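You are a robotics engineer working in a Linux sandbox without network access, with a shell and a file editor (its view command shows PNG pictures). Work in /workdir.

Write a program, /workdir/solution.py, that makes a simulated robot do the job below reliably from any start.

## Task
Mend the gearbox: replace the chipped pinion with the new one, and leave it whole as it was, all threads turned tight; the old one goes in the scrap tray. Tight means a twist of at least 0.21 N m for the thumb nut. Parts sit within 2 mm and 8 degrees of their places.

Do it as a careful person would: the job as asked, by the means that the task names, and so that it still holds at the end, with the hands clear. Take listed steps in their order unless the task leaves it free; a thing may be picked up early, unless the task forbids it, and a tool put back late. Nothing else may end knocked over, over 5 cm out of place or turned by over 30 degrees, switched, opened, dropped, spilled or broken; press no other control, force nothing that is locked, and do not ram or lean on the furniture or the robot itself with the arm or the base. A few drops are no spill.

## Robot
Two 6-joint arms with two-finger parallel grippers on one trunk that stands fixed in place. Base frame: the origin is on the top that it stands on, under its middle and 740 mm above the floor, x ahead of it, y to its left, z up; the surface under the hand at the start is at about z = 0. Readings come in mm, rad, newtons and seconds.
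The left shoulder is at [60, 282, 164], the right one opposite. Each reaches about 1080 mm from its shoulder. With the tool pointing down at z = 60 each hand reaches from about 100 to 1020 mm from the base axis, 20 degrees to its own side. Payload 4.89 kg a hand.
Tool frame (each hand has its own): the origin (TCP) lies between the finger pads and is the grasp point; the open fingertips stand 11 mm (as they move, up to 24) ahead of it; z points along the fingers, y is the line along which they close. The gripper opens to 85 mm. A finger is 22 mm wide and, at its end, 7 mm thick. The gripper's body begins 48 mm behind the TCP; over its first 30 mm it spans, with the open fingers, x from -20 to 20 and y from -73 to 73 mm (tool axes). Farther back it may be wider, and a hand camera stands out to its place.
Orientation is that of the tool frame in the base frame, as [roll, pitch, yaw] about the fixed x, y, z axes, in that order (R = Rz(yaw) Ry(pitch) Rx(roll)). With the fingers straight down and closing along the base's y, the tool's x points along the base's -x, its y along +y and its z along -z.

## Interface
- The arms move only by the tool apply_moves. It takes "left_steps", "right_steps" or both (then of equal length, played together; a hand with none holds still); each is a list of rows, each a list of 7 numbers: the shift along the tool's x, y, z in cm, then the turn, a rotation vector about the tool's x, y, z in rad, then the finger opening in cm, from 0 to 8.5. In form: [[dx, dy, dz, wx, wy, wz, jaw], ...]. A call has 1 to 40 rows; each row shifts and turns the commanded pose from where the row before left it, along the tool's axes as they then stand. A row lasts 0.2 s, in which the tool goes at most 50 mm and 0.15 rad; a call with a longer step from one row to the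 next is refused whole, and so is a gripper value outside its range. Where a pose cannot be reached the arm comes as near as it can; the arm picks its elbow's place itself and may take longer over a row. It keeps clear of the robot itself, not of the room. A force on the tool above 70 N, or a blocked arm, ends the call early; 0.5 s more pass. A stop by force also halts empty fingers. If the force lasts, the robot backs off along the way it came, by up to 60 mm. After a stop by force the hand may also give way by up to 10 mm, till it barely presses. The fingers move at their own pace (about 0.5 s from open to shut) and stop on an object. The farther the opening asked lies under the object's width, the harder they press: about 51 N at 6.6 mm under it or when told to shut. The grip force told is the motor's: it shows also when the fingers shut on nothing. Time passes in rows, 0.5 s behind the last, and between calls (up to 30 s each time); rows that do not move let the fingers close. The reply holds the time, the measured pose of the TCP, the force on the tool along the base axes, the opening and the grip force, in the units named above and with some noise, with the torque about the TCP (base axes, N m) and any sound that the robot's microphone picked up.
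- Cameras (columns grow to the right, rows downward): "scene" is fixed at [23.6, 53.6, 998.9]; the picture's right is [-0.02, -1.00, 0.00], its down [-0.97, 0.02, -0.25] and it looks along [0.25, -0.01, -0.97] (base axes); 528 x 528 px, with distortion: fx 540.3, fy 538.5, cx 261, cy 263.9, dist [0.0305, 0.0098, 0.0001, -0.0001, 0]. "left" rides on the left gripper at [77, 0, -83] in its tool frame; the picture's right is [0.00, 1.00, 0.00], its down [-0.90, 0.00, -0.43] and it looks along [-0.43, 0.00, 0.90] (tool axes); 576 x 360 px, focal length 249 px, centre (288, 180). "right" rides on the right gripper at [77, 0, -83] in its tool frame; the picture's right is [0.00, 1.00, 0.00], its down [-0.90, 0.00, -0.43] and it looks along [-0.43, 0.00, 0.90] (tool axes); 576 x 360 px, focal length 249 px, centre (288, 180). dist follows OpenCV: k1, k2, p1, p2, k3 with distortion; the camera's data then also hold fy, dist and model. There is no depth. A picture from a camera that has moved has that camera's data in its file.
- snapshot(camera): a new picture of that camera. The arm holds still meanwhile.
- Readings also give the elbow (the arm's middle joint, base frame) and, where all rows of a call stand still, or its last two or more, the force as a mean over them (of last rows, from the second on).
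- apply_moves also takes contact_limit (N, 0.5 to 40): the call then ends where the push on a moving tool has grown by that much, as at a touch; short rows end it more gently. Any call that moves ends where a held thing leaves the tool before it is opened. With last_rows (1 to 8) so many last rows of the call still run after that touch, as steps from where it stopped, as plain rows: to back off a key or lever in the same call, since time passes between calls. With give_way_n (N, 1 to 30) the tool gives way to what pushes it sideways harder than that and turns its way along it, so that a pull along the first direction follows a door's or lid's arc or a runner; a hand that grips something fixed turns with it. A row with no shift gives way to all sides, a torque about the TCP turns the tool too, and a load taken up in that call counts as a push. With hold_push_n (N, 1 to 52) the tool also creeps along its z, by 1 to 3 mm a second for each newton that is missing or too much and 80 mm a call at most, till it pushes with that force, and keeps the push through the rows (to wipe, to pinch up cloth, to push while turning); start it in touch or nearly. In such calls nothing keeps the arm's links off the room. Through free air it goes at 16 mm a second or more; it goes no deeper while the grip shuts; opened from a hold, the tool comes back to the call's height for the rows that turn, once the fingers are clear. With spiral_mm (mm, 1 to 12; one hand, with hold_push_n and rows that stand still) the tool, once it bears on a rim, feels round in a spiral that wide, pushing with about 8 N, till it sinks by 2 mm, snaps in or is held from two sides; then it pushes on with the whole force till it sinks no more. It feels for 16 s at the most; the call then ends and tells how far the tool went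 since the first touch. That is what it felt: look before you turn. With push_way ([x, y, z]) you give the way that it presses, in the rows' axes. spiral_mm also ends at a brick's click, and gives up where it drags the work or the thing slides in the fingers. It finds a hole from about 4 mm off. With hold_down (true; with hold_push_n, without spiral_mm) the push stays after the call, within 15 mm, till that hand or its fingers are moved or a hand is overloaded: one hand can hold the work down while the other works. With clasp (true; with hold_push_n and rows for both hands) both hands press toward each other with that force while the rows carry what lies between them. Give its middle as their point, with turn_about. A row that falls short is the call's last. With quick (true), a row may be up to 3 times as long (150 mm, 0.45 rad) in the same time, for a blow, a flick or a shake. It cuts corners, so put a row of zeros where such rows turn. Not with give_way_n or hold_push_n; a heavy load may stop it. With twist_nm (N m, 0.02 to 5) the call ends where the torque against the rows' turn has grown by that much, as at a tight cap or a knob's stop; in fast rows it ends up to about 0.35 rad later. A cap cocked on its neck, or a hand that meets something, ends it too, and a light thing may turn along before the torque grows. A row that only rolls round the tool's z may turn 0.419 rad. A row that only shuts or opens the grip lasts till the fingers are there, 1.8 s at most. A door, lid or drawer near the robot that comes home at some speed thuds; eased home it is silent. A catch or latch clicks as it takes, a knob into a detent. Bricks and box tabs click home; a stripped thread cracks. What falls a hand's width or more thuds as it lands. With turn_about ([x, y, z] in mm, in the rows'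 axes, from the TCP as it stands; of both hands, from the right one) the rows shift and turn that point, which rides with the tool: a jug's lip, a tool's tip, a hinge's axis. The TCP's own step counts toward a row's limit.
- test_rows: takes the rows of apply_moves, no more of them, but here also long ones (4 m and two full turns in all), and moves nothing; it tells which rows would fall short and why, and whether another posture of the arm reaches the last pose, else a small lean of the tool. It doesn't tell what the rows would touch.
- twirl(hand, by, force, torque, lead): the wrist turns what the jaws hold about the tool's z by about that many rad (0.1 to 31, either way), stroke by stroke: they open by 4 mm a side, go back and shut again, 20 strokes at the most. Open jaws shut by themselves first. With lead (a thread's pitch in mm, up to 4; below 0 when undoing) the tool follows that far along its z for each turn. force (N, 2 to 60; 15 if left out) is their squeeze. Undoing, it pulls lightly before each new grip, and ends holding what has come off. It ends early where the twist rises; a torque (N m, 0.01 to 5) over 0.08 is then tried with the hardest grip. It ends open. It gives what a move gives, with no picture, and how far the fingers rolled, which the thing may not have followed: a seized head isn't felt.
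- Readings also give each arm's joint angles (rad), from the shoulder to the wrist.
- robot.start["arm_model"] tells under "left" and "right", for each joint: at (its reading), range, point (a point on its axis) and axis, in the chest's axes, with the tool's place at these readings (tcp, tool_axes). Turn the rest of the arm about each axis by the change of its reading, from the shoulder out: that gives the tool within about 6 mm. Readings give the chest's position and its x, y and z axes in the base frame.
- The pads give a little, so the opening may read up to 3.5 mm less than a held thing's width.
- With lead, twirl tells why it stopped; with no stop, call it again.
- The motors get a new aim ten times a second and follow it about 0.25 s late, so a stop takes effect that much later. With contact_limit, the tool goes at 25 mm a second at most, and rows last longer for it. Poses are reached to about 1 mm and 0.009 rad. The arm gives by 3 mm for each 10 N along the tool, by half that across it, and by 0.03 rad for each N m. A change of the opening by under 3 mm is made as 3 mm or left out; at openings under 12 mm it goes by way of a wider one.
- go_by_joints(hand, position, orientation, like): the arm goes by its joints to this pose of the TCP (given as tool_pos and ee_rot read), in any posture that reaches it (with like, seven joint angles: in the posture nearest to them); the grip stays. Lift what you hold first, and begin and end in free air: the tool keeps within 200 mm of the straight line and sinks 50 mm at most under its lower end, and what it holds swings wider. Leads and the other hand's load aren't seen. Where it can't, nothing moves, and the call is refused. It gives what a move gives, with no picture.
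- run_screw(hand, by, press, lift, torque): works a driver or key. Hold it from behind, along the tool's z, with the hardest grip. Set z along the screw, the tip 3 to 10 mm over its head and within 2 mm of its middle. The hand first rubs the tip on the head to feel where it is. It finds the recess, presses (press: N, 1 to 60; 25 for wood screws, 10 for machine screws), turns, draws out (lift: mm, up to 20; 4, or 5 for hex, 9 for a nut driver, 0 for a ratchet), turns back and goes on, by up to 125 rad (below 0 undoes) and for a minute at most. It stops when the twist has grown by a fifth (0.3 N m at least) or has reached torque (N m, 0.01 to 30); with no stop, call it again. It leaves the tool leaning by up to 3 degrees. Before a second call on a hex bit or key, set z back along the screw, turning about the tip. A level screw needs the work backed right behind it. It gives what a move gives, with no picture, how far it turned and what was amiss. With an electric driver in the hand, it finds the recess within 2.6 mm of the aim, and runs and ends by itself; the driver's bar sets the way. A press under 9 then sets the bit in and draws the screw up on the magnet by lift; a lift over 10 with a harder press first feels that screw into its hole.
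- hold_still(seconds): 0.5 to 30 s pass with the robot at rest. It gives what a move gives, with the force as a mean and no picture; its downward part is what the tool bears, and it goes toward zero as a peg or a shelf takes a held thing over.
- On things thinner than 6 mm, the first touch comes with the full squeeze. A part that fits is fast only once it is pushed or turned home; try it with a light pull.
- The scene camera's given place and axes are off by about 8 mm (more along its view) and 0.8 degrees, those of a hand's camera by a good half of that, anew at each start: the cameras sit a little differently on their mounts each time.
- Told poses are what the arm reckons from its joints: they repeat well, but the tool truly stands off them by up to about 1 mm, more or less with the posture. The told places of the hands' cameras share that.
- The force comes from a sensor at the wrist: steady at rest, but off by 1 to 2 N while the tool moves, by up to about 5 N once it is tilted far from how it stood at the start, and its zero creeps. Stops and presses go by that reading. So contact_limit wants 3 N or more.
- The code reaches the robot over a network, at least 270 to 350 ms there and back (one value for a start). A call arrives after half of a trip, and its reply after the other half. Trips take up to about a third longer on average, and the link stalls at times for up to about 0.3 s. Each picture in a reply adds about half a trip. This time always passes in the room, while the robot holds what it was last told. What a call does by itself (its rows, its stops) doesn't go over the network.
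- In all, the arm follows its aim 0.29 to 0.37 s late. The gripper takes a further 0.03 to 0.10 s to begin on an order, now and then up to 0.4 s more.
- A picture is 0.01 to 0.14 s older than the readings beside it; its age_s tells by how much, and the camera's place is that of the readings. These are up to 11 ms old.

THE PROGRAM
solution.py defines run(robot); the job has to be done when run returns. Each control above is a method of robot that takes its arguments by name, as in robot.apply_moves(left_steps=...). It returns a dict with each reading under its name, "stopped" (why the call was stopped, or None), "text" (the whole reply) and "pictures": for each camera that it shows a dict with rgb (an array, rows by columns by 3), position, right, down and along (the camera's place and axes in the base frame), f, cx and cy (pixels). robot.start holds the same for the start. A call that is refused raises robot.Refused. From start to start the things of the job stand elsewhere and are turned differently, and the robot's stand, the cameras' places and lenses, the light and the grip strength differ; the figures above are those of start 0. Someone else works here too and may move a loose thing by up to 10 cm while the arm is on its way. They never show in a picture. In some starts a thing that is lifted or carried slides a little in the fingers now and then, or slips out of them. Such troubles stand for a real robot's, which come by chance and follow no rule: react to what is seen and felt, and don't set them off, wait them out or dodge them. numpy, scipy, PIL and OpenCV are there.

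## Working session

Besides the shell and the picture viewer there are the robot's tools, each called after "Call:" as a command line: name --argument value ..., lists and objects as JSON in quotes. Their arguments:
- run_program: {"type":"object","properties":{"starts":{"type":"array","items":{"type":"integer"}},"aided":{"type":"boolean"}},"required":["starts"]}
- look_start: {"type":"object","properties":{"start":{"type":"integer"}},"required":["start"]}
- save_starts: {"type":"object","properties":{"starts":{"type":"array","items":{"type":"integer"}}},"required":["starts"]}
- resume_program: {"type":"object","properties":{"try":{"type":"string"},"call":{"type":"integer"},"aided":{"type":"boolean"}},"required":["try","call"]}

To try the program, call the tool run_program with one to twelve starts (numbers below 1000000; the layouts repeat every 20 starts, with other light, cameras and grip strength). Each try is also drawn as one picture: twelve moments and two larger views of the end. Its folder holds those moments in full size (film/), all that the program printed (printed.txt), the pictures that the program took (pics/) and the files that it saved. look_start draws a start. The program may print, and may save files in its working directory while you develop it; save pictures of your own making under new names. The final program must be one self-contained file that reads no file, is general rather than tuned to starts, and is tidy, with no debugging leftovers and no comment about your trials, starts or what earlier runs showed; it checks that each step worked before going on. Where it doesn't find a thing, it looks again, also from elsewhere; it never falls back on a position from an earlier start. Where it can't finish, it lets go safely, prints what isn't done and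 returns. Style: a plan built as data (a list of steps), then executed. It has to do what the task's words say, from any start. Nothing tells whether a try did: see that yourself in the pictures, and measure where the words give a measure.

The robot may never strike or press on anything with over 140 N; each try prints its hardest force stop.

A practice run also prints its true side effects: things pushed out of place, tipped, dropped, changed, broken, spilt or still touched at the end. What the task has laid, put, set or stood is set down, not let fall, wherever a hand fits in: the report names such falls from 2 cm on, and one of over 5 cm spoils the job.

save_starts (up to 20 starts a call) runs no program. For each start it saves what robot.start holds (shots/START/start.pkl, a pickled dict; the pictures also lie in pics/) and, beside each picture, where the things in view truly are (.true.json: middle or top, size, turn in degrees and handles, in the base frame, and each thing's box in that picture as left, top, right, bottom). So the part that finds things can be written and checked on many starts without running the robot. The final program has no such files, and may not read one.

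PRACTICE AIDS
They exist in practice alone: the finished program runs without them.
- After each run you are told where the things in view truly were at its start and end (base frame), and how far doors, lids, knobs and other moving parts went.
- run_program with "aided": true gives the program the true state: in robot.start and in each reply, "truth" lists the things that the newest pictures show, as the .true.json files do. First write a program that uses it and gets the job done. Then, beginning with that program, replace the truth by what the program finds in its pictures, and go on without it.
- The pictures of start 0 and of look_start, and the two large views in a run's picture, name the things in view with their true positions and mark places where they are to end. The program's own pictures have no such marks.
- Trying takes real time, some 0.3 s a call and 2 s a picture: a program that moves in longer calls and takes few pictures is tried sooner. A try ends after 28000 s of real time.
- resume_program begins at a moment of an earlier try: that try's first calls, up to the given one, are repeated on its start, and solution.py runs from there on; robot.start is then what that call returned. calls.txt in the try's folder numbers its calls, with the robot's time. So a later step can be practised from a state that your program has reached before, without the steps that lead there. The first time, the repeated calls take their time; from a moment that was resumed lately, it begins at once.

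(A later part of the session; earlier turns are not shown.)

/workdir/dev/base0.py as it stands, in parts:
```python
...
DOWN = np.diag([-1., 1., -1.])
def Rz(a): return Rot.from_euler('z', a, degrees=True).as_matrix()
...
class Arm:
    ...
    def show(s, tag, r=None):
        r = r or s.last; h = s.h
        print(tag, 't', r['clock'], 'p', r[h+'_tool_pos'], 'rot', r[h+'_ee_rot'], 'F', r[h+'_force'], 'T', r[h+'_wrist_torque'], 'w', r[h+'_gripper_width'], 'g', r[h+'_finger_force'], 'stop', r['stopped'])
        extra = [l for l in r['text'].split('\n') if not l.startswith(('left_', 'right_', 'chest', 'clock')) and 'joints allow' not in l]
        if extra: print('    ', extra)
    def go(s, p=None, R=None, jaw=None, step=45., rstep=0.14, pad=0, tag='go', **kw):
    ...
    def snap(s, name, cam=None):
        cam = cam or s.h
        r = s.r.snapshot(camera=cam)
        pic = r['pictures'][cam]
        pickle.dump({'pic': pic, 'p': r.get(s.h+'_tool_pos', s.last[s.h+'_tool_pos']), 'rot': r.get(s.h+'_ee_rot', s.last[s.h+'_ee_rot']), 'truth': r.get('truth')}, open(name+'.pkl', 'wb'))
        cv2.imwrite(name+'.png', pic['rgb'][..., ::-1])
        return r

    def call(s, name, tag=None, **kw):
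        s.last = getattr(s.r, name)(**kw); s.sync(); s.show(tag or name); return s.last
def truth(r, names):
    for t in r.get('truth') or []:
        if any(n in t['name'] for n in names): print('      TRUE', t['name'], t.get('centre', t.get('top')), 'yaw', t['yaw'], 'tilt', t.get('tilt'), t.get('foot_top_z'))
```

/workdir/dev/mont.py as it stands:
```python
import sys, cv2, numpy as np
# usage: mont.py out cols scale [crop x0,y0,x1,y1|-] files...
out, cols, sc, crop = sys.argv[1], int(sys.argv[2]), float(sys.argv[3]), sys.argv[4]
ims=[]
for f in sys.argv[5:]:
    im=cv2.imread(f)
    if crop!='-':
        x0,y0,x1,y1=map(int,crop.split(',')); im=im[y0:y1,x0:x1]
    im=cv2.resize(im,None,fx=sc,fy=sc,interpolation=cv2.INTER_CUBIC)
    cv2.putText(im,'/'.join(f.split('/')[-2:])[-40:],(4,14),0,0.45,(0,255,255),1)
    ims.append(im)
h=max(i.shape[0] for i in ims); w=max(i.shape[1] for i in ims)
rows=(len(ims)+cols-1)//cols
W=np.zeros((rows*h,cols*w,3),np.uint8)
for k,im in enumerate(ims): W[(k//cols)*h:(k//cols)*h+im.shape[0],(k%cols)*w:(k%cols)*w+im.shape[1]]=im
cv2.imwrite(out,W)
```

```bash
cd /workdir/runs/003_start0; head -32 printed.txt | cut -c1-250; python3 /workdir/dev/mont.py /tmp/a.png 3 2 130,60,450,330 k0.png k1.png k2.png s0.png s1.png n0.png
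```

```text
go t 2.2 p [400.3, 250.7, 299.9] rot [3.142, 0.0, 3.142] F [0.5, 0.1, -0.3] T [0.0, 0.06, 0.01] w 85.2 g 0.1 stop None
go t 4.1 p [300.2, 120.7, 169.9] rot [3.138, 0.0, -3.142] F [-0.1, 0.4, -0.1] T [-0.03, 0.02, 0.04] w 60.4 g 0.0 stop None
go t 5.9 p [300.5, 120.5, 113.4] rot [-3.142, 0.0, -3.141] F [-0.1, -0.2, 0.3] T [0.05, -0.01, 0.01] w 60.4 g 0.0 stop None
grip t 8.3 p [300.5, 120.2, 113.7] rot [-3.142, 0.0, -3.141] F [-0.2, 0.1, 2.6] T [0.0, 0.07, 0.01] w 42.0 g 50.2 stop None
pull t 10.4 p [300.5, 120.2, 114.2] rot [-3.14, 0.0, -3.141] F [0.0, 0.0, -1.5] T [0.01, 0.02, 0.0] w 42.0 g 50.3 stop None
pull t 11.9 p [300.5, 120.1, 116.5] rot [-3.14, 0.0, -3.141] F [0.5, 0.4, -1.8] T [-0.05, 0.08, 0.01] w 42.0 g 49.6 stop None
pull t 13.4 p [300.5, 120.2, 118.8] rot [-3.14, 0.0, -3.141] F [0.2, -0.2, -2.1] T [0.03, 0.01, 0.01] w 42.0 g 49.6 stop None
pull t 14.9 p [300.4, 120.2, 120.3] rot [-3.14, 0.0, -3.141] F [0.3, -0.1, -1.9] T [0.02, 0.01, 0.01] w 42.0 g 50.1 stop None
pull t 16.4 p [300.4, 120.4, 122.3] rot [-3.14, 0.0, -3.141] F [0.0, -0.2, -2.5] T [0.05, 0.01, 0.0] w 42.0 g 49.5 stop None
pull t 18.0 p [300.3, 120.3, 124.6] rot [-3.14, 0.0, -3.141] F [0.3, -0.2, -2.5] T [0.03, 0.04, 0.01] w 42.0 g 50.0 stop None
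pull t 19.6 p [300.3, 120.3, 126.3] rot [-3.14, 0.0, -3.141] F [0.4, -0.3, -2.2] T [0.04, 0.08, 0.01] w 42.0 g 49.2 stop None
pull t 21.1 p [300.2, 120.3, 128.7] rot [-3.14, 0.0, -3.141] F [0.0, 0.1, -2.3] T [-0.03, -0.01, 0.0] w 42.0 g 49.5 stop None
go t 22.3 p [300.2, 120.2, 160.0] rot [-3.142, 0.0, -3.141] F [0.1, -0.1, -1.0] T [0.03, 0.03, 0.02] w 42.0 g 49.9 stop None
     ['heard: pop']
      TRUE sun gear [300.0, 120.0, 49.0] yaw -91.0 tilt 0 [6.0, 92.0]
      TRUE drive knob [300.0, 120.0, 140.0] yaw -90.0 tilt 0 [126.0, 154.0]
go t 24.7 p [300.1, 329.4, 159.9] rot [-3.14, 0.0, -3.141] F [0.1, -0.7, -0.6] T [0.12, 0.02, 0.03] w 42.0 g 49.1 stop None
go t 26.0 p [300.7, 330.4, 57.8] rot [-3.138, -0.002, 3.141] F [0.4, 0.0, 0.4] T [0.01, 0.06, 0.02] w 34.0 g 0.1 stop stopped in row 3 (left hand): the held thing left the tool; the commanded pose is now the measured one
     ['heard: thud', 'stopped in row 3 (left hand): the held thing left the tool; the commanded pose is now the measured one']
set t 27.8 p [300.6, 330.2, 51.0] rot [-3.138, 0.0, 3.141] F [-0.9, 0.1, 3.3] T [0.02, -0.08, 0.06] w 34.0 g 0.2 stop stopped in row 4 (left hand): the force on the tool changed by as much as was asked; the commanded pose now lies on the row's line, 
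     ["stopped in row 4 (left hand): the force on the tool changed by as much as was asked; the commanded pose now lies on the row's line, as far along as the tool got"]
go t 29.1 p [300.5, 330.2, 50.8] rot [-3.138, 0.0, 3.141] F [0.2, 0.1, 0.1] T [0.01, 0.04, 0.03] w 60.0 g 0.0 stop None
go t 30.4 p [299.4, 330.4, 120.2] rot [-3.138, 0.002, 3.142] F [0.0, 0.1, -0.4] T [-0.01, 0.02, 0.01] w 60.0 g 0.1 stop None
      TRUE sun gear [300.0, 120.0, 49.0] yaw -91.0 tilt 0 [6.0, 92.0]
      TRUE drive knob [301.0, 328.0, 14.0] yaw -91.0 tilt 0 [0.0, 28.0]
go t 32.0 p [299.9, 330.0, 159.6] rot [-3.138, 0.002, 3.142] F [0.2, -0.3, -0.2] T [0.05, 0.04, 0.04] w 60.0 g 0.1 stop None
go t 34.1 p [299.5, 120.0, 129.3] rot [-3.14, 0.0, 3.142] F [0.3, 0.3, 0.0] T [-0.02, 0.05, 0.03] w 60.0 g 0.1 stop None
go t 35.9 p [339.4, 120.5, 124.7] rot [-3.141, -0.174, -3.142] F [-0.2, -0.5, 0.1] T [0.07, -0.04, 0.02] w 60.0 g 0.1 stop None
go t 37.7 p [299.7, 120.4, 150.0] rot [-3.138, -0.004, -3.142] F [0.7, -0.2, -0.7] T [0.03, 0.1, 0.01] w 60.0 g 0.1 stop None
go t 39.2 p [299.0, 214.7, 149.3] rot [-3.136, -0.005, -3.142] F [-0.2, -0.7, 0.3] T [0.11, -0.03, 0.03] w 44.9 g 0.0 stop None
go t 41.0 p [299.8, 215.4, 103.8] rot [-3.14, -0.005, -3.142] F [-0.1, 0.0, 0.7] T [-0.01, 0.01, 0.01] w 44.9 g 0.0 stop None
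twirl t 78.7 p [299.5, 215.1, 105.3] rot [-3.14, -0.005, 3.136] F [0.4, -0.5, -0.2] T [0.08, 0.07, 0.03] w 44.4 g 0.0 stop None
```

View /tmp/a.png

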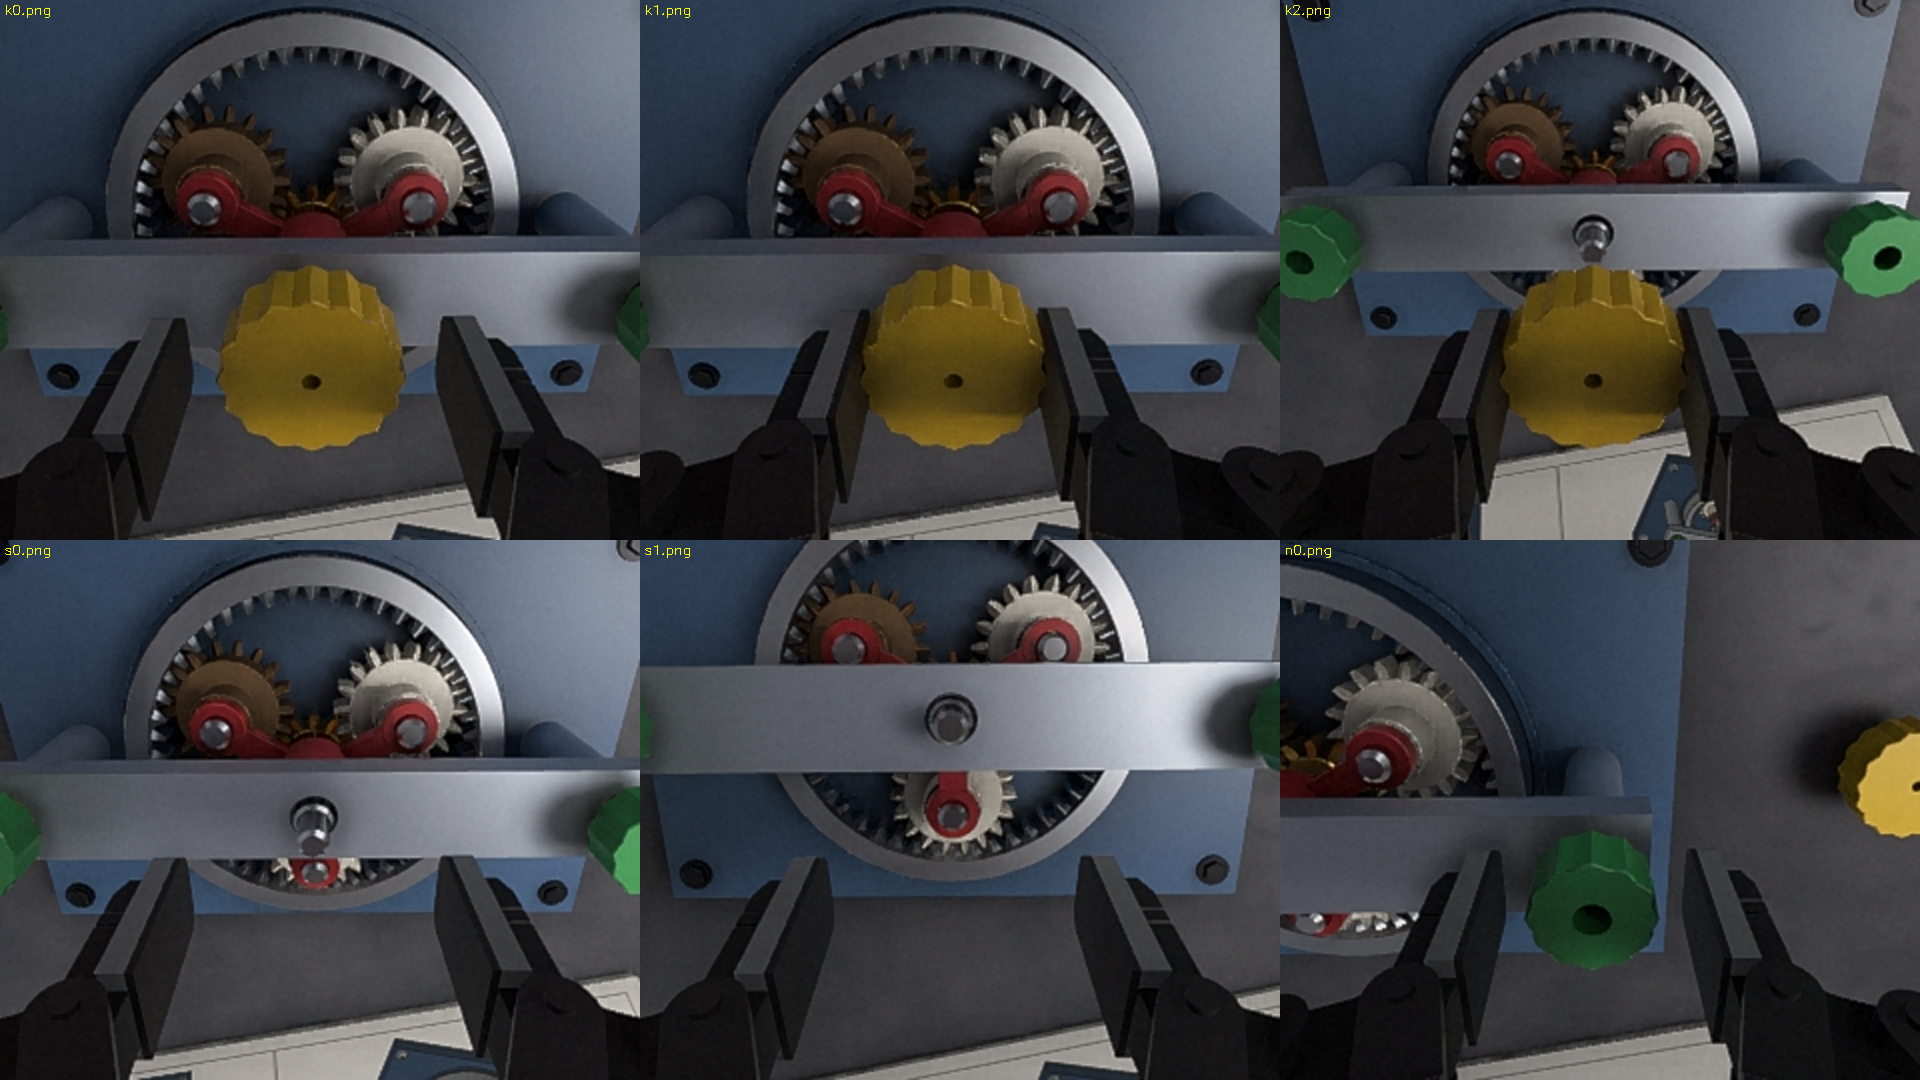

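```bash
cd /workdir && tail -3 runs/003_start0/calls.txt; cat > dev/e3.py <<'EOF'
def run(robot):
    a = Arm(robot, 'left')
    G = np.array([300., 120, 0])
    r=a.call('twirl', hand='left', by=-31, force=30, lead=-1.25)
    r=a.snap('n3'); truth(r, ['nut'])
    if a.last['left_finger_force']<5:
        r=a.call('twirl', hand='left', by=-31, force=30, lead=-1.25)
        r=a.snap('n4'); truth(r, ['nut'])
EOF
cat dev/base0.py dev/e3.py > solution.py
```

```text
33 79.0 s snapshot
34 115.8 s twirl
35 116.1 s snapshot
```

Call:
resume_program --try "003_start0" --call 35 --aided true

```text
start 0: the program ran to its end; ended at 216 s after 4 calls; force stops 0; side effects: gear nut is still touched; picture: runs/004_start0/film.png
truly, at the start (base frame, mm): ring gear middle [300.0, 120.0, 25.0], turned -90.0 degrees; sun gear middle [300.0, 120.0, 49.0], turned -90.0 degrees; pinion middle [313.0, -100.0, 14.0], turned 110.0 degrees; pinion middle [338.0, 120.0, 30.0], turned 10.0 degrees; pinion middle [281.0, 152.0, 30.0], turned 130.0 degrees; pin spider middle [309.0, 120.0, 54.0], turned -90.0 degrees; bearing bridge middle [300.0, 120.0, 71.0], turned -90.0 degrees; thumb nut middle [300.0, 215.0, 87.0], turned -90.0 degrees; thumb nut middle [300.0, 25.0, 87.0], turned -90.0 degrees; drive knob middle [300.0, 120.0, 94.0], turned -90.0 degrees; chipped pinion middle [281.0, 88.0, 30.0], turned -110.0 degrees; scrap tray top [177.0, -96.0, 4.0], turned -125.0 degrees; gearbox leaflet middle [585.0, 116.0, 133.0], turned -77.0 degrees; shim carton middle [710.0, 450.0, 22.0], turned -96.0 degrees; circlip carton middle [710.0, -210.0, 30.0], turned -86.0 degrees; seal carton middle [710.0, 565.0, 26.0], turned -91.0 degrees
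truly, at the end (base frame, mm): ring gear middle [300.0, 120.0, 25.0], turned -90.0 degrees; sun gear middle [300.0, 120.0, 49.0], turned -91.0 degrees; pinion middle [313.0, -100.0, 14.0], turned 110.0 degrees; pinion middle [337.0, 120.0, 30.0], turned 10.0 degrees; pinion middle [281.0, 152.0, 30.0], turned 130.0 degrees; pin spider middle [309.0, 120.0, 54.0], turned -90.0 degrees; bearing bridge middle [300.0, 120.0, 71.0], turned -90.0 degrees; thumb nut middle [300.0, 215.0, 98.0], turned 49.0 degrees; thumb nut middle [300.0, 25.0, 87.0], turned -90.0 degrees; drive knob middle [301.0, 328.0, 14.0], turned -91.0 degrees; chipped pinion middle [281.0, 88.0, 30.0], turned -110.0 degrees; scrap tray top [177.0, -96.0, 4.0], turned -125.0 degrees; gearbox leaflet middle [585.0, 116.0, 133.0], turned -77.0 degrees; scrap tray middle [177.0, -96.0, 15.0], turned -125.0 degrees; circlip carton middle [710.0, -210.0, 30.0], turned -86.0 degrees
twirl t 183.1 p [299.7, 215.1, 109.4] rot [3.14, -0.014, -0.711] F [0.5, -0.5, -0.8] T [0.07, 0.08, 0.03] w 44.4 g 0.0 stop None
     ['fingers rolled: -15.01', 'strokes: 6']
      TRUE thumb nut [300.0, 215.0, 92.0] yaw 49.0 tilt 0 [81.0, 102.0]
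      TRUE thumb nut [300.0, 25.0, 87.0] yaw -90.0 tilt 0 [76.0, 97.0]
twirl t 215.3 p [299.7, 215.2, 115.5] rot [-3.136, -0.011, -0.714] F [0.0, -0.5, -1.0] T [0.09, 0.0, 0.02] w 30.0 g 51.5 stop it has come off its thread and is still held
     ['fingers rolled: -6.283', 'strokes: 3', 'stopped: it has come off its thread and is still held']
      TRUE thumb nut [300.0, 215.0, 98.0] yaw 49.0 tilt 1 [87.0, 109.0]
      TRUE thumb nut [300.0, 25.0, 87.0] yaw -90.0 tilt 0 [76.0, 97.0]
```

```bash
cd /workdir && tail -5 runs/004_start0/calls.txt; cat > dev/e4.py <<'EOF'
def run(robot):
    a = Arm(robot, 'left'); a.jaw=22
    G = np.array([300., 120, 0])
    a.go(a.p+[0,0,15], step=10)
    a.go(a.p, Rz(70)@DOWN); a.go(a.p, DOWN)
    a.snap('n5')
    a.go([230,290,130], step=30); a.go([230,290,36], step=25)
    a.go([230,290,20], contact_limit=4, step=3, tag='set')
    a.go(jaw=45)
    a.go([230,290,130]); r=a.snap('n6'); truth(r, ['nut'])
    a.go(G+[0,95,125]); a.snap('stud0')
    a.go(G+[0,-95,140], Rz(-80)@DOWN)
    a.go(G+[0,-95,104], step=20, pad=1)
    a.go(jaw=22, tag='grip')
    a.go(jaw=40)
    Z=[0,0,0,0,0,0]
    for k in range(7):
        n=10
        rows=[Z+[2.2]]+[[0,0,0,0,0,-0.419,2.2]]*n
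        a.last=robot.apply_moves(left_steps=rows); a.show('stroke%d'%k)
        truth(robot.snapshot(camera='left'), ['nut'])
        if k>=4:
            a.last=robot.apply_moves(left_steps=[[0,0,-0.2,0,0,0,2.2]]+[Z+[2.2]]*3); a.show('  pull')
            a.last=robot.apply_moves(left_steps=[[0,0,0.2,0,0,0,2.2]]); a.show('  back')
        rows=[Z+[4.0]]+[[0,0,0,0,0,0.419,4.0]]*n+[[0,0,-0.125*n*0.419/6.283,0,0,0,4.0]]
        a.last=robot.apply_moves(left_steps=rows); a.show('return')
EOF
cat dev/base0.py dev/e4.py > solution.py
```

```text
35 116.1 s snapshot
36 183.1 s twirl
37 183.4 s snapshot
38 215.3 s twirl
39 215.6 s snapshot
```

Call:
resume_program --try "004_start0" --call 39 --aided true

```text
start 0: the program ran to its end; ended at 301 s after 43 calls; force stops 0; side effects: none; picture: runs/005_start0/film.png
truly, at the start (base frame, mm): ring gear middle [300.0, 120.0, 25.0], turned -90.0 degrees; sun gear middle [300.0, 120.0, 49.0], turned -90.0 degrees; pinion middle [313.0, -100.0, 14.0], turned 110.0 degrees; pinion middle [338.0, 120.0, 30.0], turned 10.0 degrees; pinion middle [281.0, 152.0, 30.0], turned 130.0 degrees; pin spider middle [309.0, 120.0, 54.0], turned -90.0 degrees; bearing bridge middle [300.0, 120.0, 71.0], turned -90.0 degrees; thumb nut middle [300.0, 215.0, 87.0], turned -90.0 degrees; thumb nut middle [300.0, 25.0, 87.0], turned -90.0 degrees; drive knob middle [300.0, 120.0, 94.0], turned -90.0 degrees; chipped pinion middle [281.0, 88.0, 30.0], turned -110.0 degrees; scrap tray top [177.0, -96.0, 4.0], turned -125.0 degrees; gearbox leaflet middle [585.0, 116.0, 133.0], turned -77.0 degrees; shim carton middle [710.0, 450.0, 22.0], turned -96.0 degrees; circlip carton middle [710.0, -210.0, 30.0],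 turned -86.0 degrees; seal carton middle [710.0, 565.0, 26.0], turned -91.0 degrees
truly, at the end (base frame, mm): 
1 is at the shoulder); short by 1.0 mm and 0.419 rad)']
return t 247.8 p [301.8, 27.1, 199.5] rot [-3.136, 0.009, 1.292] F [0.2, -0.4, -0.3] T [0.06, 0.04, 0.02] w 40.4 g 0.0 stop None
stroke1 t 251.1 p [302.0, 26.9, 199.3] rot [3.136, -0.005, -0.801] F [0.0, -0.1, -0.3] T [0.06, 0.0, 0.01] w 22.3 g 0.0 stop None
return t 255.1 p [301.7, 27.0, 200.7] rot [-3.138, 0.009, 1.293] F [0.5, -0.4, -0.4] T [0.07, 0.08, 0.02] w 40.4 g 0.1 stop None
stroke2 t 258.4 p [302.0, 27.0, 200.3] rot [3.134, -0.003, -0.799] F [0.6, 0.1, -0.4] T [0.0, 0.1, 0.03] w 22.3 g 0.1 stop None
return t 262.5 p [301.9, 27.2, 201.4] rot [3.142, 0.007, 1.288] F [0.2, -0.3, -0.6] T [0.05, 0.04, 0.03] w 40.4 g 0.1 stop None
stroke3 t 265.8 p [302.0, 26.7, 201.1] rot [3.135, 0.0, -0.799] F [0.1, -0.4, 0.0] T [0.06, 0.01, 0.01] w 22.3 g 0.1 stop None
return t 269.8 p [301.9, 26.4, 202.4] rot [-3.136, 0.006, 1.29] F [0.4, -0.3, -0.3] T [0.07, 0.06, 0.01] w 40.4 g 0.1 stop None
stroke4 t 273.1 p [301.9, 26.7, 201.6] rot [3.133, -0.005, -0.797] F [0.2, -0.5, -0.4] T [0.09, 0.05, 0.02] w 22.3 g 0.1 stop None
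  pull t 275.4 p [301.8, 27.0, 203.7] rot [3.135, -0.005, -0.801] F [0.7, -0.1, -0.4] T [0.04, 0.1, 0.01] w 22.3 g 0.2 stop None
  back t 276.5 p [302.0, 26.5, 201.8] rot [3.135, -0.005, -0.801] F [0.6, 0.1, -0.5] T [-0.01, 0.07, 0.0] w 22.3 g 0.0 stop None
return t 280.0 p [301.6, 26.7, 202.9] rot [-3.138, 0.005, 1.29] F [0.3, 0.0, -0.5] T [0.02, 0.03, -0.01] w 40.4 g 0.1 stop None
stroke5 t 283.3 p [302.2, 26.8, 202.4] rot [3.133, -0.002, -0.801] F [0.6, -0.1, -0.3] T [0.02, 0.09, 0.01] w 21.6 g 0.1 stop None
  pull t 285.5 p [301.9, 27.0, 204.3] rot [3.133, -0.003, -0.805] F [0.3, -0.3, -0.4] T [0.05, 0.04, 0.02] w 21.6 g 0.0 stop None
  back t 286.7 p [302.0, 27.0, 203.2] rot [3.133, -0.003, -0.805] F [0.4, -0.3, -0.3] T [0.05, 0.07, 0.0] w 21.6 g 0.1 stop None
return t 290.3 p [302.0, 26.6, 203.1] rot [-3.135, 0.003, 1.288] F [0.3, -0.3, 0.0] T [0.07, 0.07, 0.04] w 40.4 g 0.0 stop None
stroke6 t 293.7 p [301.7, 26.8, 203.4] rot [3.137, 0.0, -0.801] F [0.4, -0.3, -0.5] T [0.07, 0.05, 0.01] w 21.6 g 0.1 stop None
  pull t 295.9 p [302.0, 26.8, 205.6] rot [3.136, 0.0, -0.805] F [0.6, -0.5, -0.2] T [0.09, 0.08, 0.01] w 21.6 g 0.1 stop None
  back t 297.1 p [301.8, 26.8, 203.2] rot [3.136, 0.0, -0.805] F [0.1, -0.1, 0.0] T [0.02, 0.02, 0.02] w 21.6 g 0.0 stop None
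return t 300.6 p [301.9, 26.6, 204.1] rot [-3.138, 0.007, 1.292] F [0.4, -0.3, -0.5] T [0.04, 0.04, 0.03] w 40.4 g 0.0 stop None
```

```bash
cd /workdir/runs/005_start0; cat printed.txt | cut -c1-220
```

```text
go t 217.1 p [299.7, 215.1, 130.7] rot [-3.138, -0.011, -0.714] F [0.2, -0.3, -1.1] T [0.06, 0.03, 0.01] w 30.0 g 50.7 stop None
go t 219.8 p [299.9, 214.9, 130.2] rot [-3.14, 0.0, -1.915] F [0.3, -0.7, -0.6] T [0.11, 0.05, 0.01] w 30.0 g 51.7 stop None
go t 222.6 p [299.6, 214.9, 130.3] rot [-3.138, -0.003, -3.136] F [0.0, -0.7, -0.2] T [0.13, 0.02, 0.04] w 30.0 g 51.2 stop None
go t 224.8 p [229.6, 289.6, 128.8] rot [-3.138, -0.004, -3.14] F [0.6, -0.9, -0.8] T [0.16, 0.07, 0.03] w 30.0 g 51.1 stop None
go t 225.9 p [230.4, 289.6, 114.8] rot [3.141, -0.002, 3.14] F [0.4, -0.2, -0.1] T [0.05, 0.06, 0.01] w 30.0 g 50.6 stop None
     ["left hand out of reach, approached as far as the arm can: row 1 (row 1: the arm would meet the robot's body; short by 9.0 mm and 0.0 rad)"]
set t 228.0 p [230.2, 289.6, 114.8] rot [3.141, -0.002, 3.14] F [0.3, -0.3, -0.1] T [0.06, 0.05, 0.01] w 30.0 g 51.0 stop None
go t 229.3 p [230.3, 289.6, 114.8] rot [-3.14, -0.002, 3.14] F [0.7, -0.1, 0.2] T [0.03, 0.09, 0.01] w 45.6 g 0.1 stop None
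     ['heard: thud']
go t 230.8 p [229.7, 289.6, 225.1] rot [-3.14, 0.0, 3.14] F [0.1, -0.2, -0.3] T [0.04, 0.03, 0.03] w 45.6 g 0.1 stop None
go t 232.9 p [300.3, 215.1, 219.3] rot [3.14, -0.005, 3.14] F [-0.1, -0.2, -0.3] T [0.01, 0.01, 0.02] w 45.6 g 0.0 stop None
go t 236.3 p [300.3, 24.8, 235.0] rot [3.141, 0.002, 1.744] F [0.3, 0.3, -0.4] T [-0.03, 0.05, 0.03] w 45.6 g 0.1 stop None
go t 237.8 p [300.4, 24.6, 198.6] rot [-3.141, 0.002, 1.747] F [0.3, -0.4, 0.0] T [0.06, 0.07, 0.01] w 45.6 g 0.1 stop None
grip t 239.2 p [300.4, 24.6, 198.7] rot [-3.141, 0.002, 1.747] F [0.2, -0.3, 0.2] T [0.04, 0.05, 0.01] w 22.3 g 0.1 stop None
go t 240.5 p [300.4, 24.6, 198.6] rot [-3.141, 0.002, 1.747] F [0.2, -0.3, -0.1] T [0.05, 0.05, 0.02] w 40.4 g 0.3 stop None
stroke0 t 243.8 p [301.8, 26.9, 198.8] rot [3.136, 0.002, -0.801] F [0.1, -0.2, -0.2] T [0.05, 0.02, 0.02] w 22.3 g 0.1 stop None
     ['left hand out of reach, approached as far as the arm can: row 11 (row 11: joint 6 at its end (1 is at the shoulder); short by 1.0 mm and 0.419 rad)']
return t 247.8 p [301.8, 27.1, 199.5] rot [-3.136, 0.009, 1.292] F [0.2, -0.4, -0.3] T [0.06, 0.04, 0.02] w 40.4 g 0.0 stop None
stroke1 t 251.1 p [302.0, 26.9, 199.3] rot [3.136, -0.005, -0.801] F [0.0, -0.1, -0.3] T [0.06, 0.0, 0.01] w 22.3 g 0.0 stop None
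return t 255.1 p [301.7, 27.0, 200.7] rot [-3.138, 0.009, 1.293] F [0.5, -0.4, -0.4] T [0.07, 0.08, 0.02] w 40.4 g 0.1 stop None
stroke2 t 258.4 p [302.0, 27.0, 200.3] rot [3.134, -0.003, -0.799] F [0.6, 0.1, -0.4] T [0.0, 0.1, 0.03] w 22.3 g 0.1 stop None
return t 262.5 p [301.9, 27.2, 201.4] rot [3.142, 0.007, 1.288] F [0.2, -0.3, -0.6] T [0.05, 0.04, 0.03] w 40.4 g 0.1 stop None
stroke3 t 265.8 p [302.0, 26.7, 201.1] rot [3.135, 0.0, -0.799] F [0.1, -0.4, 0.0] T [0.06, 0.01, 0.01] w 22.3 g 0.1 stop None
return t 269.8 p [301.9, 26.4, 202.4] rot [-3.136, 0.006, 1.29] F [0.4, -0.3, -0.3] T [0.07, 0.06, 0.01] w 40.4 g 0.1 stop None
stroke4 t 273.1 p [301.9, 26.7, 201.6] rot [3.133, -0.005, -0.797] F [0.2, -0.5, -0.4] T [0.09, 0.05, 0.02] w 22.3 g 0.1 stop None
  pull t 275.4 p [301.8, 27.0, 203.7] rot [3.135, -0.005, -0.801] F [0.7, -0.1, -0.4] T [0.04, 0.1, 0.01] w 22.3 g 0.2 stop None
  back t 276.5 p [302.0, 26.5, 201.8] rot [3.135, -0.005, -0.801] F [0.6, 0.1, -0.5] T [-0.01, 0.07, 0.0] w 22.3 g 0.0 stop None
return t 280.0 p [301.6, 26.7, 202.9] rot [-3.138, 0.005, 1.29] F [0.3, 0.0, -0.5] T [0.02, 0.03, -0.01] w 40.4 g 0.1 stop None
stroke5 t 283.3 p [302.2, 26.8, 202.4] rot [3.133, -0.002, -0.801] F [0.6, -0.1, -0.3] T [0.02, 0.09, 0.01] w 21.6 g 0.1 stop None
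  pull t 285.5 p [301.9, 27.0, 204.3] rot [3.133, -0.003, -0.805] F [0.3, -0.3, -0.4] T [0.05, 0.04, 0.02] w 21.6 g 0.0 stop None
  back t 286.7 p [302.0, 27.0, 203.2] rot [3.133, -0.003, -0.805] F [0.4, -0.3, -0.3] T [0.05, 0.07, 0.0] w 21.6 g 0.1 stop None
return t 290.3 p [302.0, 26.6, 203.1] rot [-3.135, 0.003, 1.288] F [0.3, -0.3, 0.0] T [0.07, 0.07, 0.04] w 40.4 g 0.0 stop None
stroke6 t 293.7 p [301.7, 26.8, 203.4] rot [3.137, 0.0, -0.801] F [0.4, -0.3, -0.5] T [0.07, 0.05, 0.01] w 21.6 g 0.1 stop None
  pull t 295.9 p [302.0, 26.8, 205.6] rot [3.136, 0.0, -0.805] F [0.6, -0.5, -0.2] T [0.09, 0.08, 0.01] w 21.6 g 0.1 stop None
  back t 297.1 p [301.8, 26.8, 203.2] rot [3.136, 0.0, -0.805] F [0.1, -0.1, 0.0] T [0.02, 0.02, 0.02] w 21.6 g 0.0 stop None
return t 300.6 p [301.9, 26.6, 204.1] rot [-3.138, 0.007, 1.292] F [0.4, -0.3, -0.5] T [0.04, 0.04, 0.03] w 40.4 g 0.0 stop None
```

```bash
cd /workdir && cat > dev/e5.py <<'EOF'
def run(robot):
    a = Arm(robot, 'left'); b = Arm(robot, 'right')
    b.go([450,-520,400])
    a.go([400,250,330]); a.go([350,150,250])
    res={}
    def test(a, p, yaw):
        rows=[]; 
        top=np.array([p[0],p[1],200.])
        rows.append([*(a.R.T@(top-a.p)/10),0,0,0,6.])
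        rows.append([0,0,0,0,0,-np.radians(yaw),6.])
        rows.append([0,0,(200-p[2])/10,0,0,0,6.])
        r=robot.test_rows(**{a.h+'_steps':[[float(v) for v in x] for x in rows]})
        return r
    r=test(a,[230,290,25],0); print(r)
    r=test(a,[300,100,25],0); print(r)
    for x in (150,200,250,300,375):
        for y in range(-300,451,75):
            for yaw in (-135,-90,-45,0,45,90):
                res[('left',x,y,yaw)]=test(a,[x,y,25],yaw)['text']
    pickle.dump(res,open('reach.pkl','wb'))
EOF
cat dev/base0.py dev/e5.py > solution.py
```

```text
(no output)
```

Call:
run_program --starts '[1]'

```text
start 1: the program ran to its end; ended at 124 s after 335 calls; force stops 0; side effects: none; picture: runs/006_start1/film.png
truly, at the start (base frame, mm): ring gear middle [200.0, 120.0, 25.0], turned -90.0 degrees; sun gear middle [200.0, 120.0, 49.0], turned -90.0 degrees; pinion middle [172.0, -82.0, 14.0], turned 166.0 degrees; pinion middle [238.0, 120.0, 30.0], turned 10.0 degrees; pinion middle [181.0, 152.0, 30.0], turned 130.0 degrees; pin spider middle [209.0, 120.0, 54.0], turned -90.0 degrees; bearing bridge middle [200.0, 120.0, 71.0], turned -90.0 degrees; thumb nut middle [200.0, 215.0, 87.0], turned -90.0 degrees; thumb nut middle [200.0, 25.0, 87.0], turned -90.0 degrees; drive knob middle [200.0, 120.0, 94.0], turned -90.0 degrees; chipped pinion middle [181.0, 88.0, 30.0], turned -110.0 degrees; scrap tray top [157.0, -209.0, 4.0], turned -125.0 degrees; shim carton middle [610.0, 450.0, 22.0], turned -96.0 degrees; seal carton middle [610.0, 565.0, 26.0], turned -91.0 degrees; bearing carton middle [610.0, 680.0, 30.0], turned -86.0 degrees; gearbox leaflet middle [471.0, 142.0, 133.0], turned -92.0 degrees
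truly, at the end (base frame, mm): ring gear middle [200.0, 120.0, 25.0], turned -90.0 degrees; sun gear middle [200.0, 120.0, 49.0], turned -90.0 degrees; pinion middle [172.0, -82.0, 14.0], turned 166.0 degrees; pinion middle [238.0, 120.0, 30.0], turned 10.0 degrees; pinion middle [181.0, 152.0, 30.0], turned 130.0 degrees; pin spider middle [209.0, 120.0, 54.0], turned -90.0 degrees; bearing bridge middle [200.0, 120.0, 71.0], turned -90.0 degrees; thumb nut middle [200.0, 215.0, 87.0], turned -90.0 degrees; thumb nut middle [200.0, 25.0, 87.0], turned -90.0 degrees; drive knob middle [200.0, 120.0, 94.0], turned -90.0 degrees; chipped pinion middle [181.0, 88.0, 30.0], turned -110.0 degrees; scrap tray top [157.0, -209.0, 4.0], turned -125.0 degrees; gearbox leaflet middle [471.0, 142.0, 133.0], turned -92.0 degrees; grease carton middle [610.0, -325.0, 26.0], turned -91.0 degrees; circlip carton middle [610.0, -210.0, 30.0], turned -86.0 degrees
go t 3.3 p [454.1, -381.4, 389.9] rot [3.133, 0.0, -3.128] F [-0.3, 0.0, 0.4] T [0.0, -0.06, 0.0] w 85.3 g 0.0 stop stopped in row 9 (right hand): the arm was blocked (forearm on something outside); the commanded pose is now the measured one
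     ['the right forearm leant on something, up to 81 N', 'hardest press of base, trunk or arm so far: 69 N', 'stops so far: 1', 'stopped in row 9 (right hand): the arm was blocked (forearm on something outside); the commanded pose is now the measured one']
go t 5.7 p [399.5, 250.2, 329.7] rot [3.14, 0.002, -3.142] F [0.2, 0.2, 0.3] T [-0.04, 0.04, -0.01] w 85.3 g 0.1 stop None
     ['hardest press of base, trunk or arm so far: 69 N', 'stops so far: 1']
go t 7.4 p [349.7, 150.0, 249.8] rot [3.138, 0.002, -3.141] F [0.1, 0.1, 0.0] T [-0.01, 0.04, 0.01] w 85.3 g 0.1 stop None
     ['hardest press of base, trunk or arm so far: 69 N', 'stops so far: 1']
{'stopped': None, 'text': "left hand would fall short: row 3 (row 3: the arm would meet the robot's body; short by 93.0 mm and 0.0 rad; no clear posture reaches the last pose from here; it does with the tool turned by [0.0, 0.262, 0.0] rad about the base axes)", 'left hand would fall short': "row 3 (row 3: the arm would meet the robot's body; short by 93.0 mm and 0.0 rad; no clear posture reaches the last pose from here; it does with the tool turned by [0.0, 0.262, 0.0] rad about the base axes)", 'pictures': {}}
{'stopped': None, 'text': 'every row is in reach', 'every row is in reach': '', 'pictures': {}}
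```

```bash
cd /workdir/runs/006_start1; python3 -c "
import pickle,re,collections
r=pickle.load(open('reach.pkl','rb'))
print(collections.Counter(re.sub(r'[-0-9.]+','#',v)[:200] for v in r.values()))
"
```

```text
Counter({'every row is in reach': 216, "left hand would fall short: row # (row #: the arm would meet the robot's body; short by # mm and # rad; no clear posture reaches the last pose from here; it does with the tool turned by [#, #, #] rad ": 34, "left hand would fall short: row #, #, # (row #: the arm would meet the robot's body; short by # mm and # rad; no clear posture reaches the last pose from here)": 18, "left hand would fall short: row #, #, # (row #: the arm would meet the robot's body; short by # mm and # rad; no clear posture reaches the last pose from here; it does with the tool turned by [#, #, #": 15, 'left hand would fall short: row #, #, # (row #: the arm would meet the other arm; short by # mm and # rad; no clear posture reaches the last pose from here)': 12, 'left hand would fall short: row # (row #: the arm would meet the other arm; short by # mm and # rad; no clear posture reaches the last pose from here; it does with the tool turned by [#, #, #] rad abo': 8, 'left hand would fall short: row #, #, # (row #: the arm would meet the other arm; short by # mm and # rad; no clear posture reaches the last pose from here; it does with the tool turned by [#, #, #] r': 6, 'left hand would fall short: row #, # (row #: the arm would meet the other arm; short by # mm and # rad; no clear posture reaches the last pose from here; it does with the tool turned by [#, #, #] rad ': 4, "left hand would fall short: row #, # (row #: the arm would meet the robot's body; short by # mm and # rad; no clear posture reaches the last pose from here; it does with the tool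 turned by [#, #, #] r": 4, "left hand would fall short: row # (row #: the arm would meet the robot's body; short by # mm and # rad; another posture of the arm reaches the last pose)": 4, 'left hand would fall short: row #, # (row #: the arm would meet the other arm; short by # mm and # rad; another posture of the arm reaches the last pose)': 3, 'left hand would fall short: row # (row #: the arm would meet the other arm; short by # mm and # rad; another posture of the arm reaches the last pose)': 3, "left hand would fall short: row #, #, # (row #: the arm would meet the robot's body; short by # mm and # rad; another posture of the arm reaches the last pose)": 3})
```

```bash
cd /workdir/runs/006_start1; python3 -c "
import pickle,re,collections
r=pickle.load(open('reach.pkl','rb'))
print('yaws -135,-90,-45,0,45,90')
for y in range(450,-301,-75):
    s='%5d '%y
    for x in (150,200,250,300,375):
        for yaw in (-135,-90,-45,0,45,90):
            t=r[('left',x,y,yaw)]
            s+='.' if 'every' in t else ('o' if 'other arm' in t else ('b' if 'row 3 (' in t and 'row 2' not in t else 'B'))
        s+='  '
    print(s)
"; ls film; python3 /workdir/dev/mont.py /tmp/a.png 2 1 - film/00* film/11*
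```

```text
yaws -135,-90,-45,0,45,90
  450 BBBBBB  BBBBBB  BBBBBB  bbbbbb  ......  
  375 BBBBBB  BBBBBB  bbbbbb  bbbbbb  ......  
  300 BBBBBB  BBBbbB  bbbbbb  ......  ......  
  225 bbbbbb  bbbbbb  ......  ......  ......  
  150 ......  ......  ......  ......  ......  
   75 ......  ......  ......  ......  ......  
    0 ......  ......  ......  ......  ......  
  -75 ......  ......  ......  ......  ......  
 -150 oooooo  ....o.  ......  ......  ......  
 -225 oooooo  oooooo  ...oo.  ......  ......  
 -300 oooooo  oooooo  .o.o.o  ......  ......  
00_0s.png
01_11s.png
02_21s.png
03_37s.png
04_47s.png
05_58s.png
06_68s.png
07_78s.png
08_88s.png
09_104s.png
10_116s.png
11_124s.png
```

View /workdir/runs/006_start1/film.png

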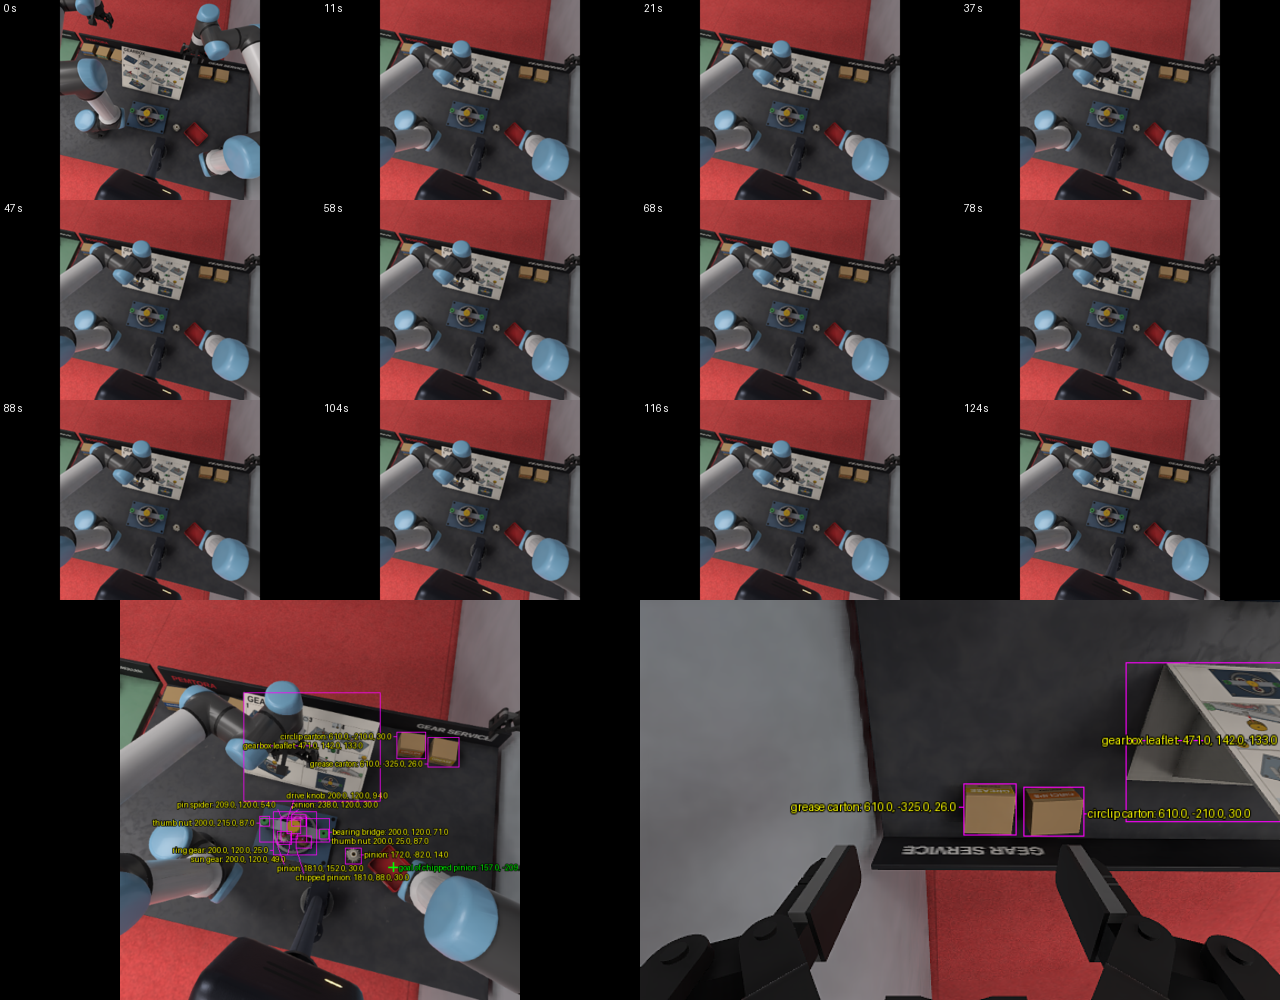

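```bash
cd /workdir; ls . dev runs; python3 -c "
import pickle,numpy as np
for i in range(20):
    s=pickle.load(open(f'shots/{i}/start.pkl','rb'))
    print(i, s['right_tool_pos'], s['right_joint angles'], s['right_elbow'], s['left_joint angles'], s['left_ee_rot'], s['right_ee_rot'])
"
```

```text
.:
dev
pics
runs
shots
solution.py
start0

dev:
base0.py
e1.py
e2.py
e3.py
e4.py
e5.py
mont.py

runs:
002_start0
003_start0
004_start0
005_start0
006_start1
0 [463.4, -106.3, 367.1] [0.396, 0.003, 0.0, 1.517, 1.522, 1.571, 0.396] [58.0, -413.0, 589.0] [-0.002, -0.063, 0.0, 1.742, 1.677, 1.571, -0.002] [3.142, 0.0, 3.142] [3.141, 0.002, 3.141]
1 [467.7, -78.8, 365.3] [0.442, 0.054, 0.0, 1.468, 1.524, 1.569, 0.442] [78.0, -404.0, 588.0] [-0.347, 0.106, 0.0, 1.522, 1.63, 1.571, -0.347] [3.141, 0.0, -3.142] [3.14, 0.0, 3.141]
2 [518.2, -215.2, 274.4] [0.15, -0.003, 0.0, 1.761, 1.758, 1.571, 0.15] [57.0, -413.0, 588.9] [-0.082, 0.161, 0.0, 1.429, 1.59, 1.571, -0.082] [3.142, 0.0, 3.141] [3.141, 0.0, -3.141]
3 [542.9, -141.6, 297.1] [0.279, 0.122, 0.0, 1.569, 1.691, 1.569, 0.281] [107.8, -398.9, 586.1] [-0.133, 0.03, 0.0, 1.527, 1.557, 1.571, -0.133] [-3.142, 0.0, -3.141] [3.14, 0.0, 3.14]
4 [546.4, -126.5, 353.8] [0.305, 0.143, 0.0, 1.4, 1.541, 1.571, 0.305] [115.9, -395.1, 584.8] [-0.106, -0.08, 0.0, 1.662, 1.581, 1.571, -0.106] [3.141, 0.0, -3.141] [3.141, 0.0, 3.142]
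5 [462.6, -108.1, 379.6] [0.393, 0.0, 0.0, 1.487, 1.489, 1.571, 0.393] [58.1, -412.9, 589.2] [0.003, -0.157, 0.0, 1.632, 1.473, 1.571, 0.002] [3.142, 0.0, 3.141] [-3.141, 0.002, -3.141]
6 [554.3, -81.0, 281.1] [0.375, 0.229, 0.0, 1.482, 1.71, 1.569, 0.375] [146.9, -378.1, 578.1] [-0.215, 0.028, 0.0, 1.656, 1.684, 1.571, -0.215] [-3.142, 0.0, -3.142] [3.14, -0.002, -3.141]
7 [539.9, -152.1, 321.1] [0.264, 0.099, 0.0, 1.532, 1.63, 1.571, 0.264] [98.9, -402.0, 587.0] [0.08, -0.089, 0.0, 1.674, 1.585, 1.571, 0.08] [3.141, 0.0, 3.142] [3.141, 0.0, -3.141]
8 [513.2, -226.1, 364.8] [0.129, -0.04, 0.0, 1.566, 1.525, 1.571, 0.129] [42.0, -414.9, 589.1] [0.152, 0.106, 0.0, 1.44, 1.546, 1.569, 0.152] [-3.14, -0.002, -3.142] [-3.141, 0.0, -3.141]
9 [550.9, -105.9, 329.7] [0.337, 0.178, 0.0, 1.421, 1.599, 1.571, 0.337] [128.8, -388.9, 582.1] [-0.079, 0.003, 0.0, 1.674, 1.677, 1.571, -0.079] [3.141, 0.0, 3.142] [-3.141, 0.0, -3.141]
10 [538.0, -159.0, 293.6] [0.251, 0.093, 0.0, 1.611, 1.703, 1.569, 0.251] [96.0, -404.0, 587.1] [-0.169, -0.063, 0.0, 1.702, 1.639, 1.571, -0.169] [-3.142, 0.0, -3.141] [3.14, 0.0, -3.141]
11 [521.4, -204.4, 283.2] [0.171, 0.012, 0.0, 1.721, 1.731, 1.573, 0.171] [63.9, -411.9, 589.1] [0.213, 0.045, 0.0, 1.583, 1.628, 1.571, 0.213] [3.141, 0.0, 3.14] [-3.14, -0.002, 3.142]
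12 [553.6, -91.7, 338.4] [0.36, 0.202, 0.0, 1.368, 1.571, 1.571, 0.36] [138.0, -383.0, 580.0] [-0.279, 0.045, 0.0, 1.454, 1.501, 1.571, -0.281] [-3.142, 0.002, -3.141] [3.142, 0.0, 3.141]
13 [541.2, -149.2, 339.1] [0.267, 0.103, 0.0, 1.484, 1.585, 1.571, 0.267] [100.0, -402.1, 587.0] [-0.204, -0.065, 0.0, 1.627, 1.562, 1.571, -0.202] [-3.141, 0.002, -3.14] [-3.142, 0.0, -3.142]
14 [509.1, -236.4, 365.9] [0.108, -0.061, 0.0, 1.581, 1.522, 1.571, 0.11] [34.0, -416.0, 587.9] [0.182, 0.016, 0.0, 1.634, 1.649, 1.571, 0.182] [3.142, 0.0, -3.141] [-3.142, 0.001, 3.141]
15 [546.8, -123.3, 290.5] [0.311, 0.155, 0.0, 1.546, 1.7, 1.571, 0.311] [119.9, -393.1, 584.1] [0.042, -0.122, 0.0, 1.611, 1.489, 1.571, 0.042] [3.142, 0.0, -3.142] [-3.141, 0.0, 3.141]
16 [466.2, -94.3, 362.3] [0.414, 0.028, 0.0, 1.503, 1.529, 1.567, 0.421] [67.9, -409.0, 589.0] [0.005, -0.159, 0.0, 1.758, 1.597, 1.569, 0.005] [-3.14, -0.002, -3.14] [3.138, -0.003, 3.136]
17 [493.8, -266.4, 379.7] [0.045, -0.117, 0.0, 1.597, 1.478, 1.571, 0.045] [10.0, -415.1, 585.8] [0.195, 0.162, 0.0, 1.506, 1.667, 1.571, 0.195] [-3.142, -0.002, -3.141] [3.141, 0.0, -3.141]
18 [535.5, -165.5, 311.9] [0.241, 0.075, 0.0, 1.583, 1.658, 1.571, 0.239] [88.9, -405.9, 588.1] [-0.185, 0.01, 0.0, 1.578, 1.588, 1.571, -0.185] [3.142, 0.0, 3.141] [-3.142, 0.0, -3.14]
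19 [544.0, -135.8, 290.7] [0.29, 0.133, 0.0, 1.573, 1.707, 1.571, 0.29] [112.0, -396.9, 585.1] [-0.049, -0.11, 0.0, 1.761, 1.649, 1.571, -0.047] [3.142, 0.0, -3.14] [3.142, 0.0, -3.142]
```

```bash
cd /workdir && cat > dev/e5.py <<'EOF'
def run(robot):
    a = Arm(robot, 'left'); b = Arm(robot, 'right')
    b.go([b.p[0],b.p[1],480]); b.go([330,-160,680]); print(b.last['right_joint angles'], b.last['right_elbow'])
    a.go([400,250,330]); a.go([300,100,250])
    robot.snapshot(camera='scene')
    def test(a, p, yaw, top=200.):
        rows=[]; 
        t=np.array([p[0],p[1],top])
        rows.append([0,0,0,0,0,-np.radians(yaw),6.])
        R=Rz(yaw)@DOWN
        rows.append([*(R.T@(t-a.p)/10),0,0,0,6.])
        rows.append([0,0,(top-p[2])/10,0,0,0,6.])
        t=robot.test_rows(**{a.h+'_steps':[[float(v) for v in x] for x in rows]})['text']
        return '.' if 'every' in t else 'j' if 'joint' in t else ('o' if 'other arm' in t else ('b' if 'row 3 (' in t and 'row 2' not in t else 'B'))
    Y=(-180,-135,-90,-45,0,45,90,135)
    for p in ([200,215,102],[200,215,140],[250,215,102],[200,25,102],[157,-209,30],[130,-250,30],[164,-222,30],[137,-100,25],[110,-50,25],[120,0,25],[120,100,25],[200,-300,25],[384,-211,30],[275,260,25],[300,330,25],[330,400,25],[340,500,25]):
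        print(p,''.join(test(a,p,y) for y in Y))
EOF
cat dev/base0.py dev/e5.py > solution.py
```

```text
(no output)
```

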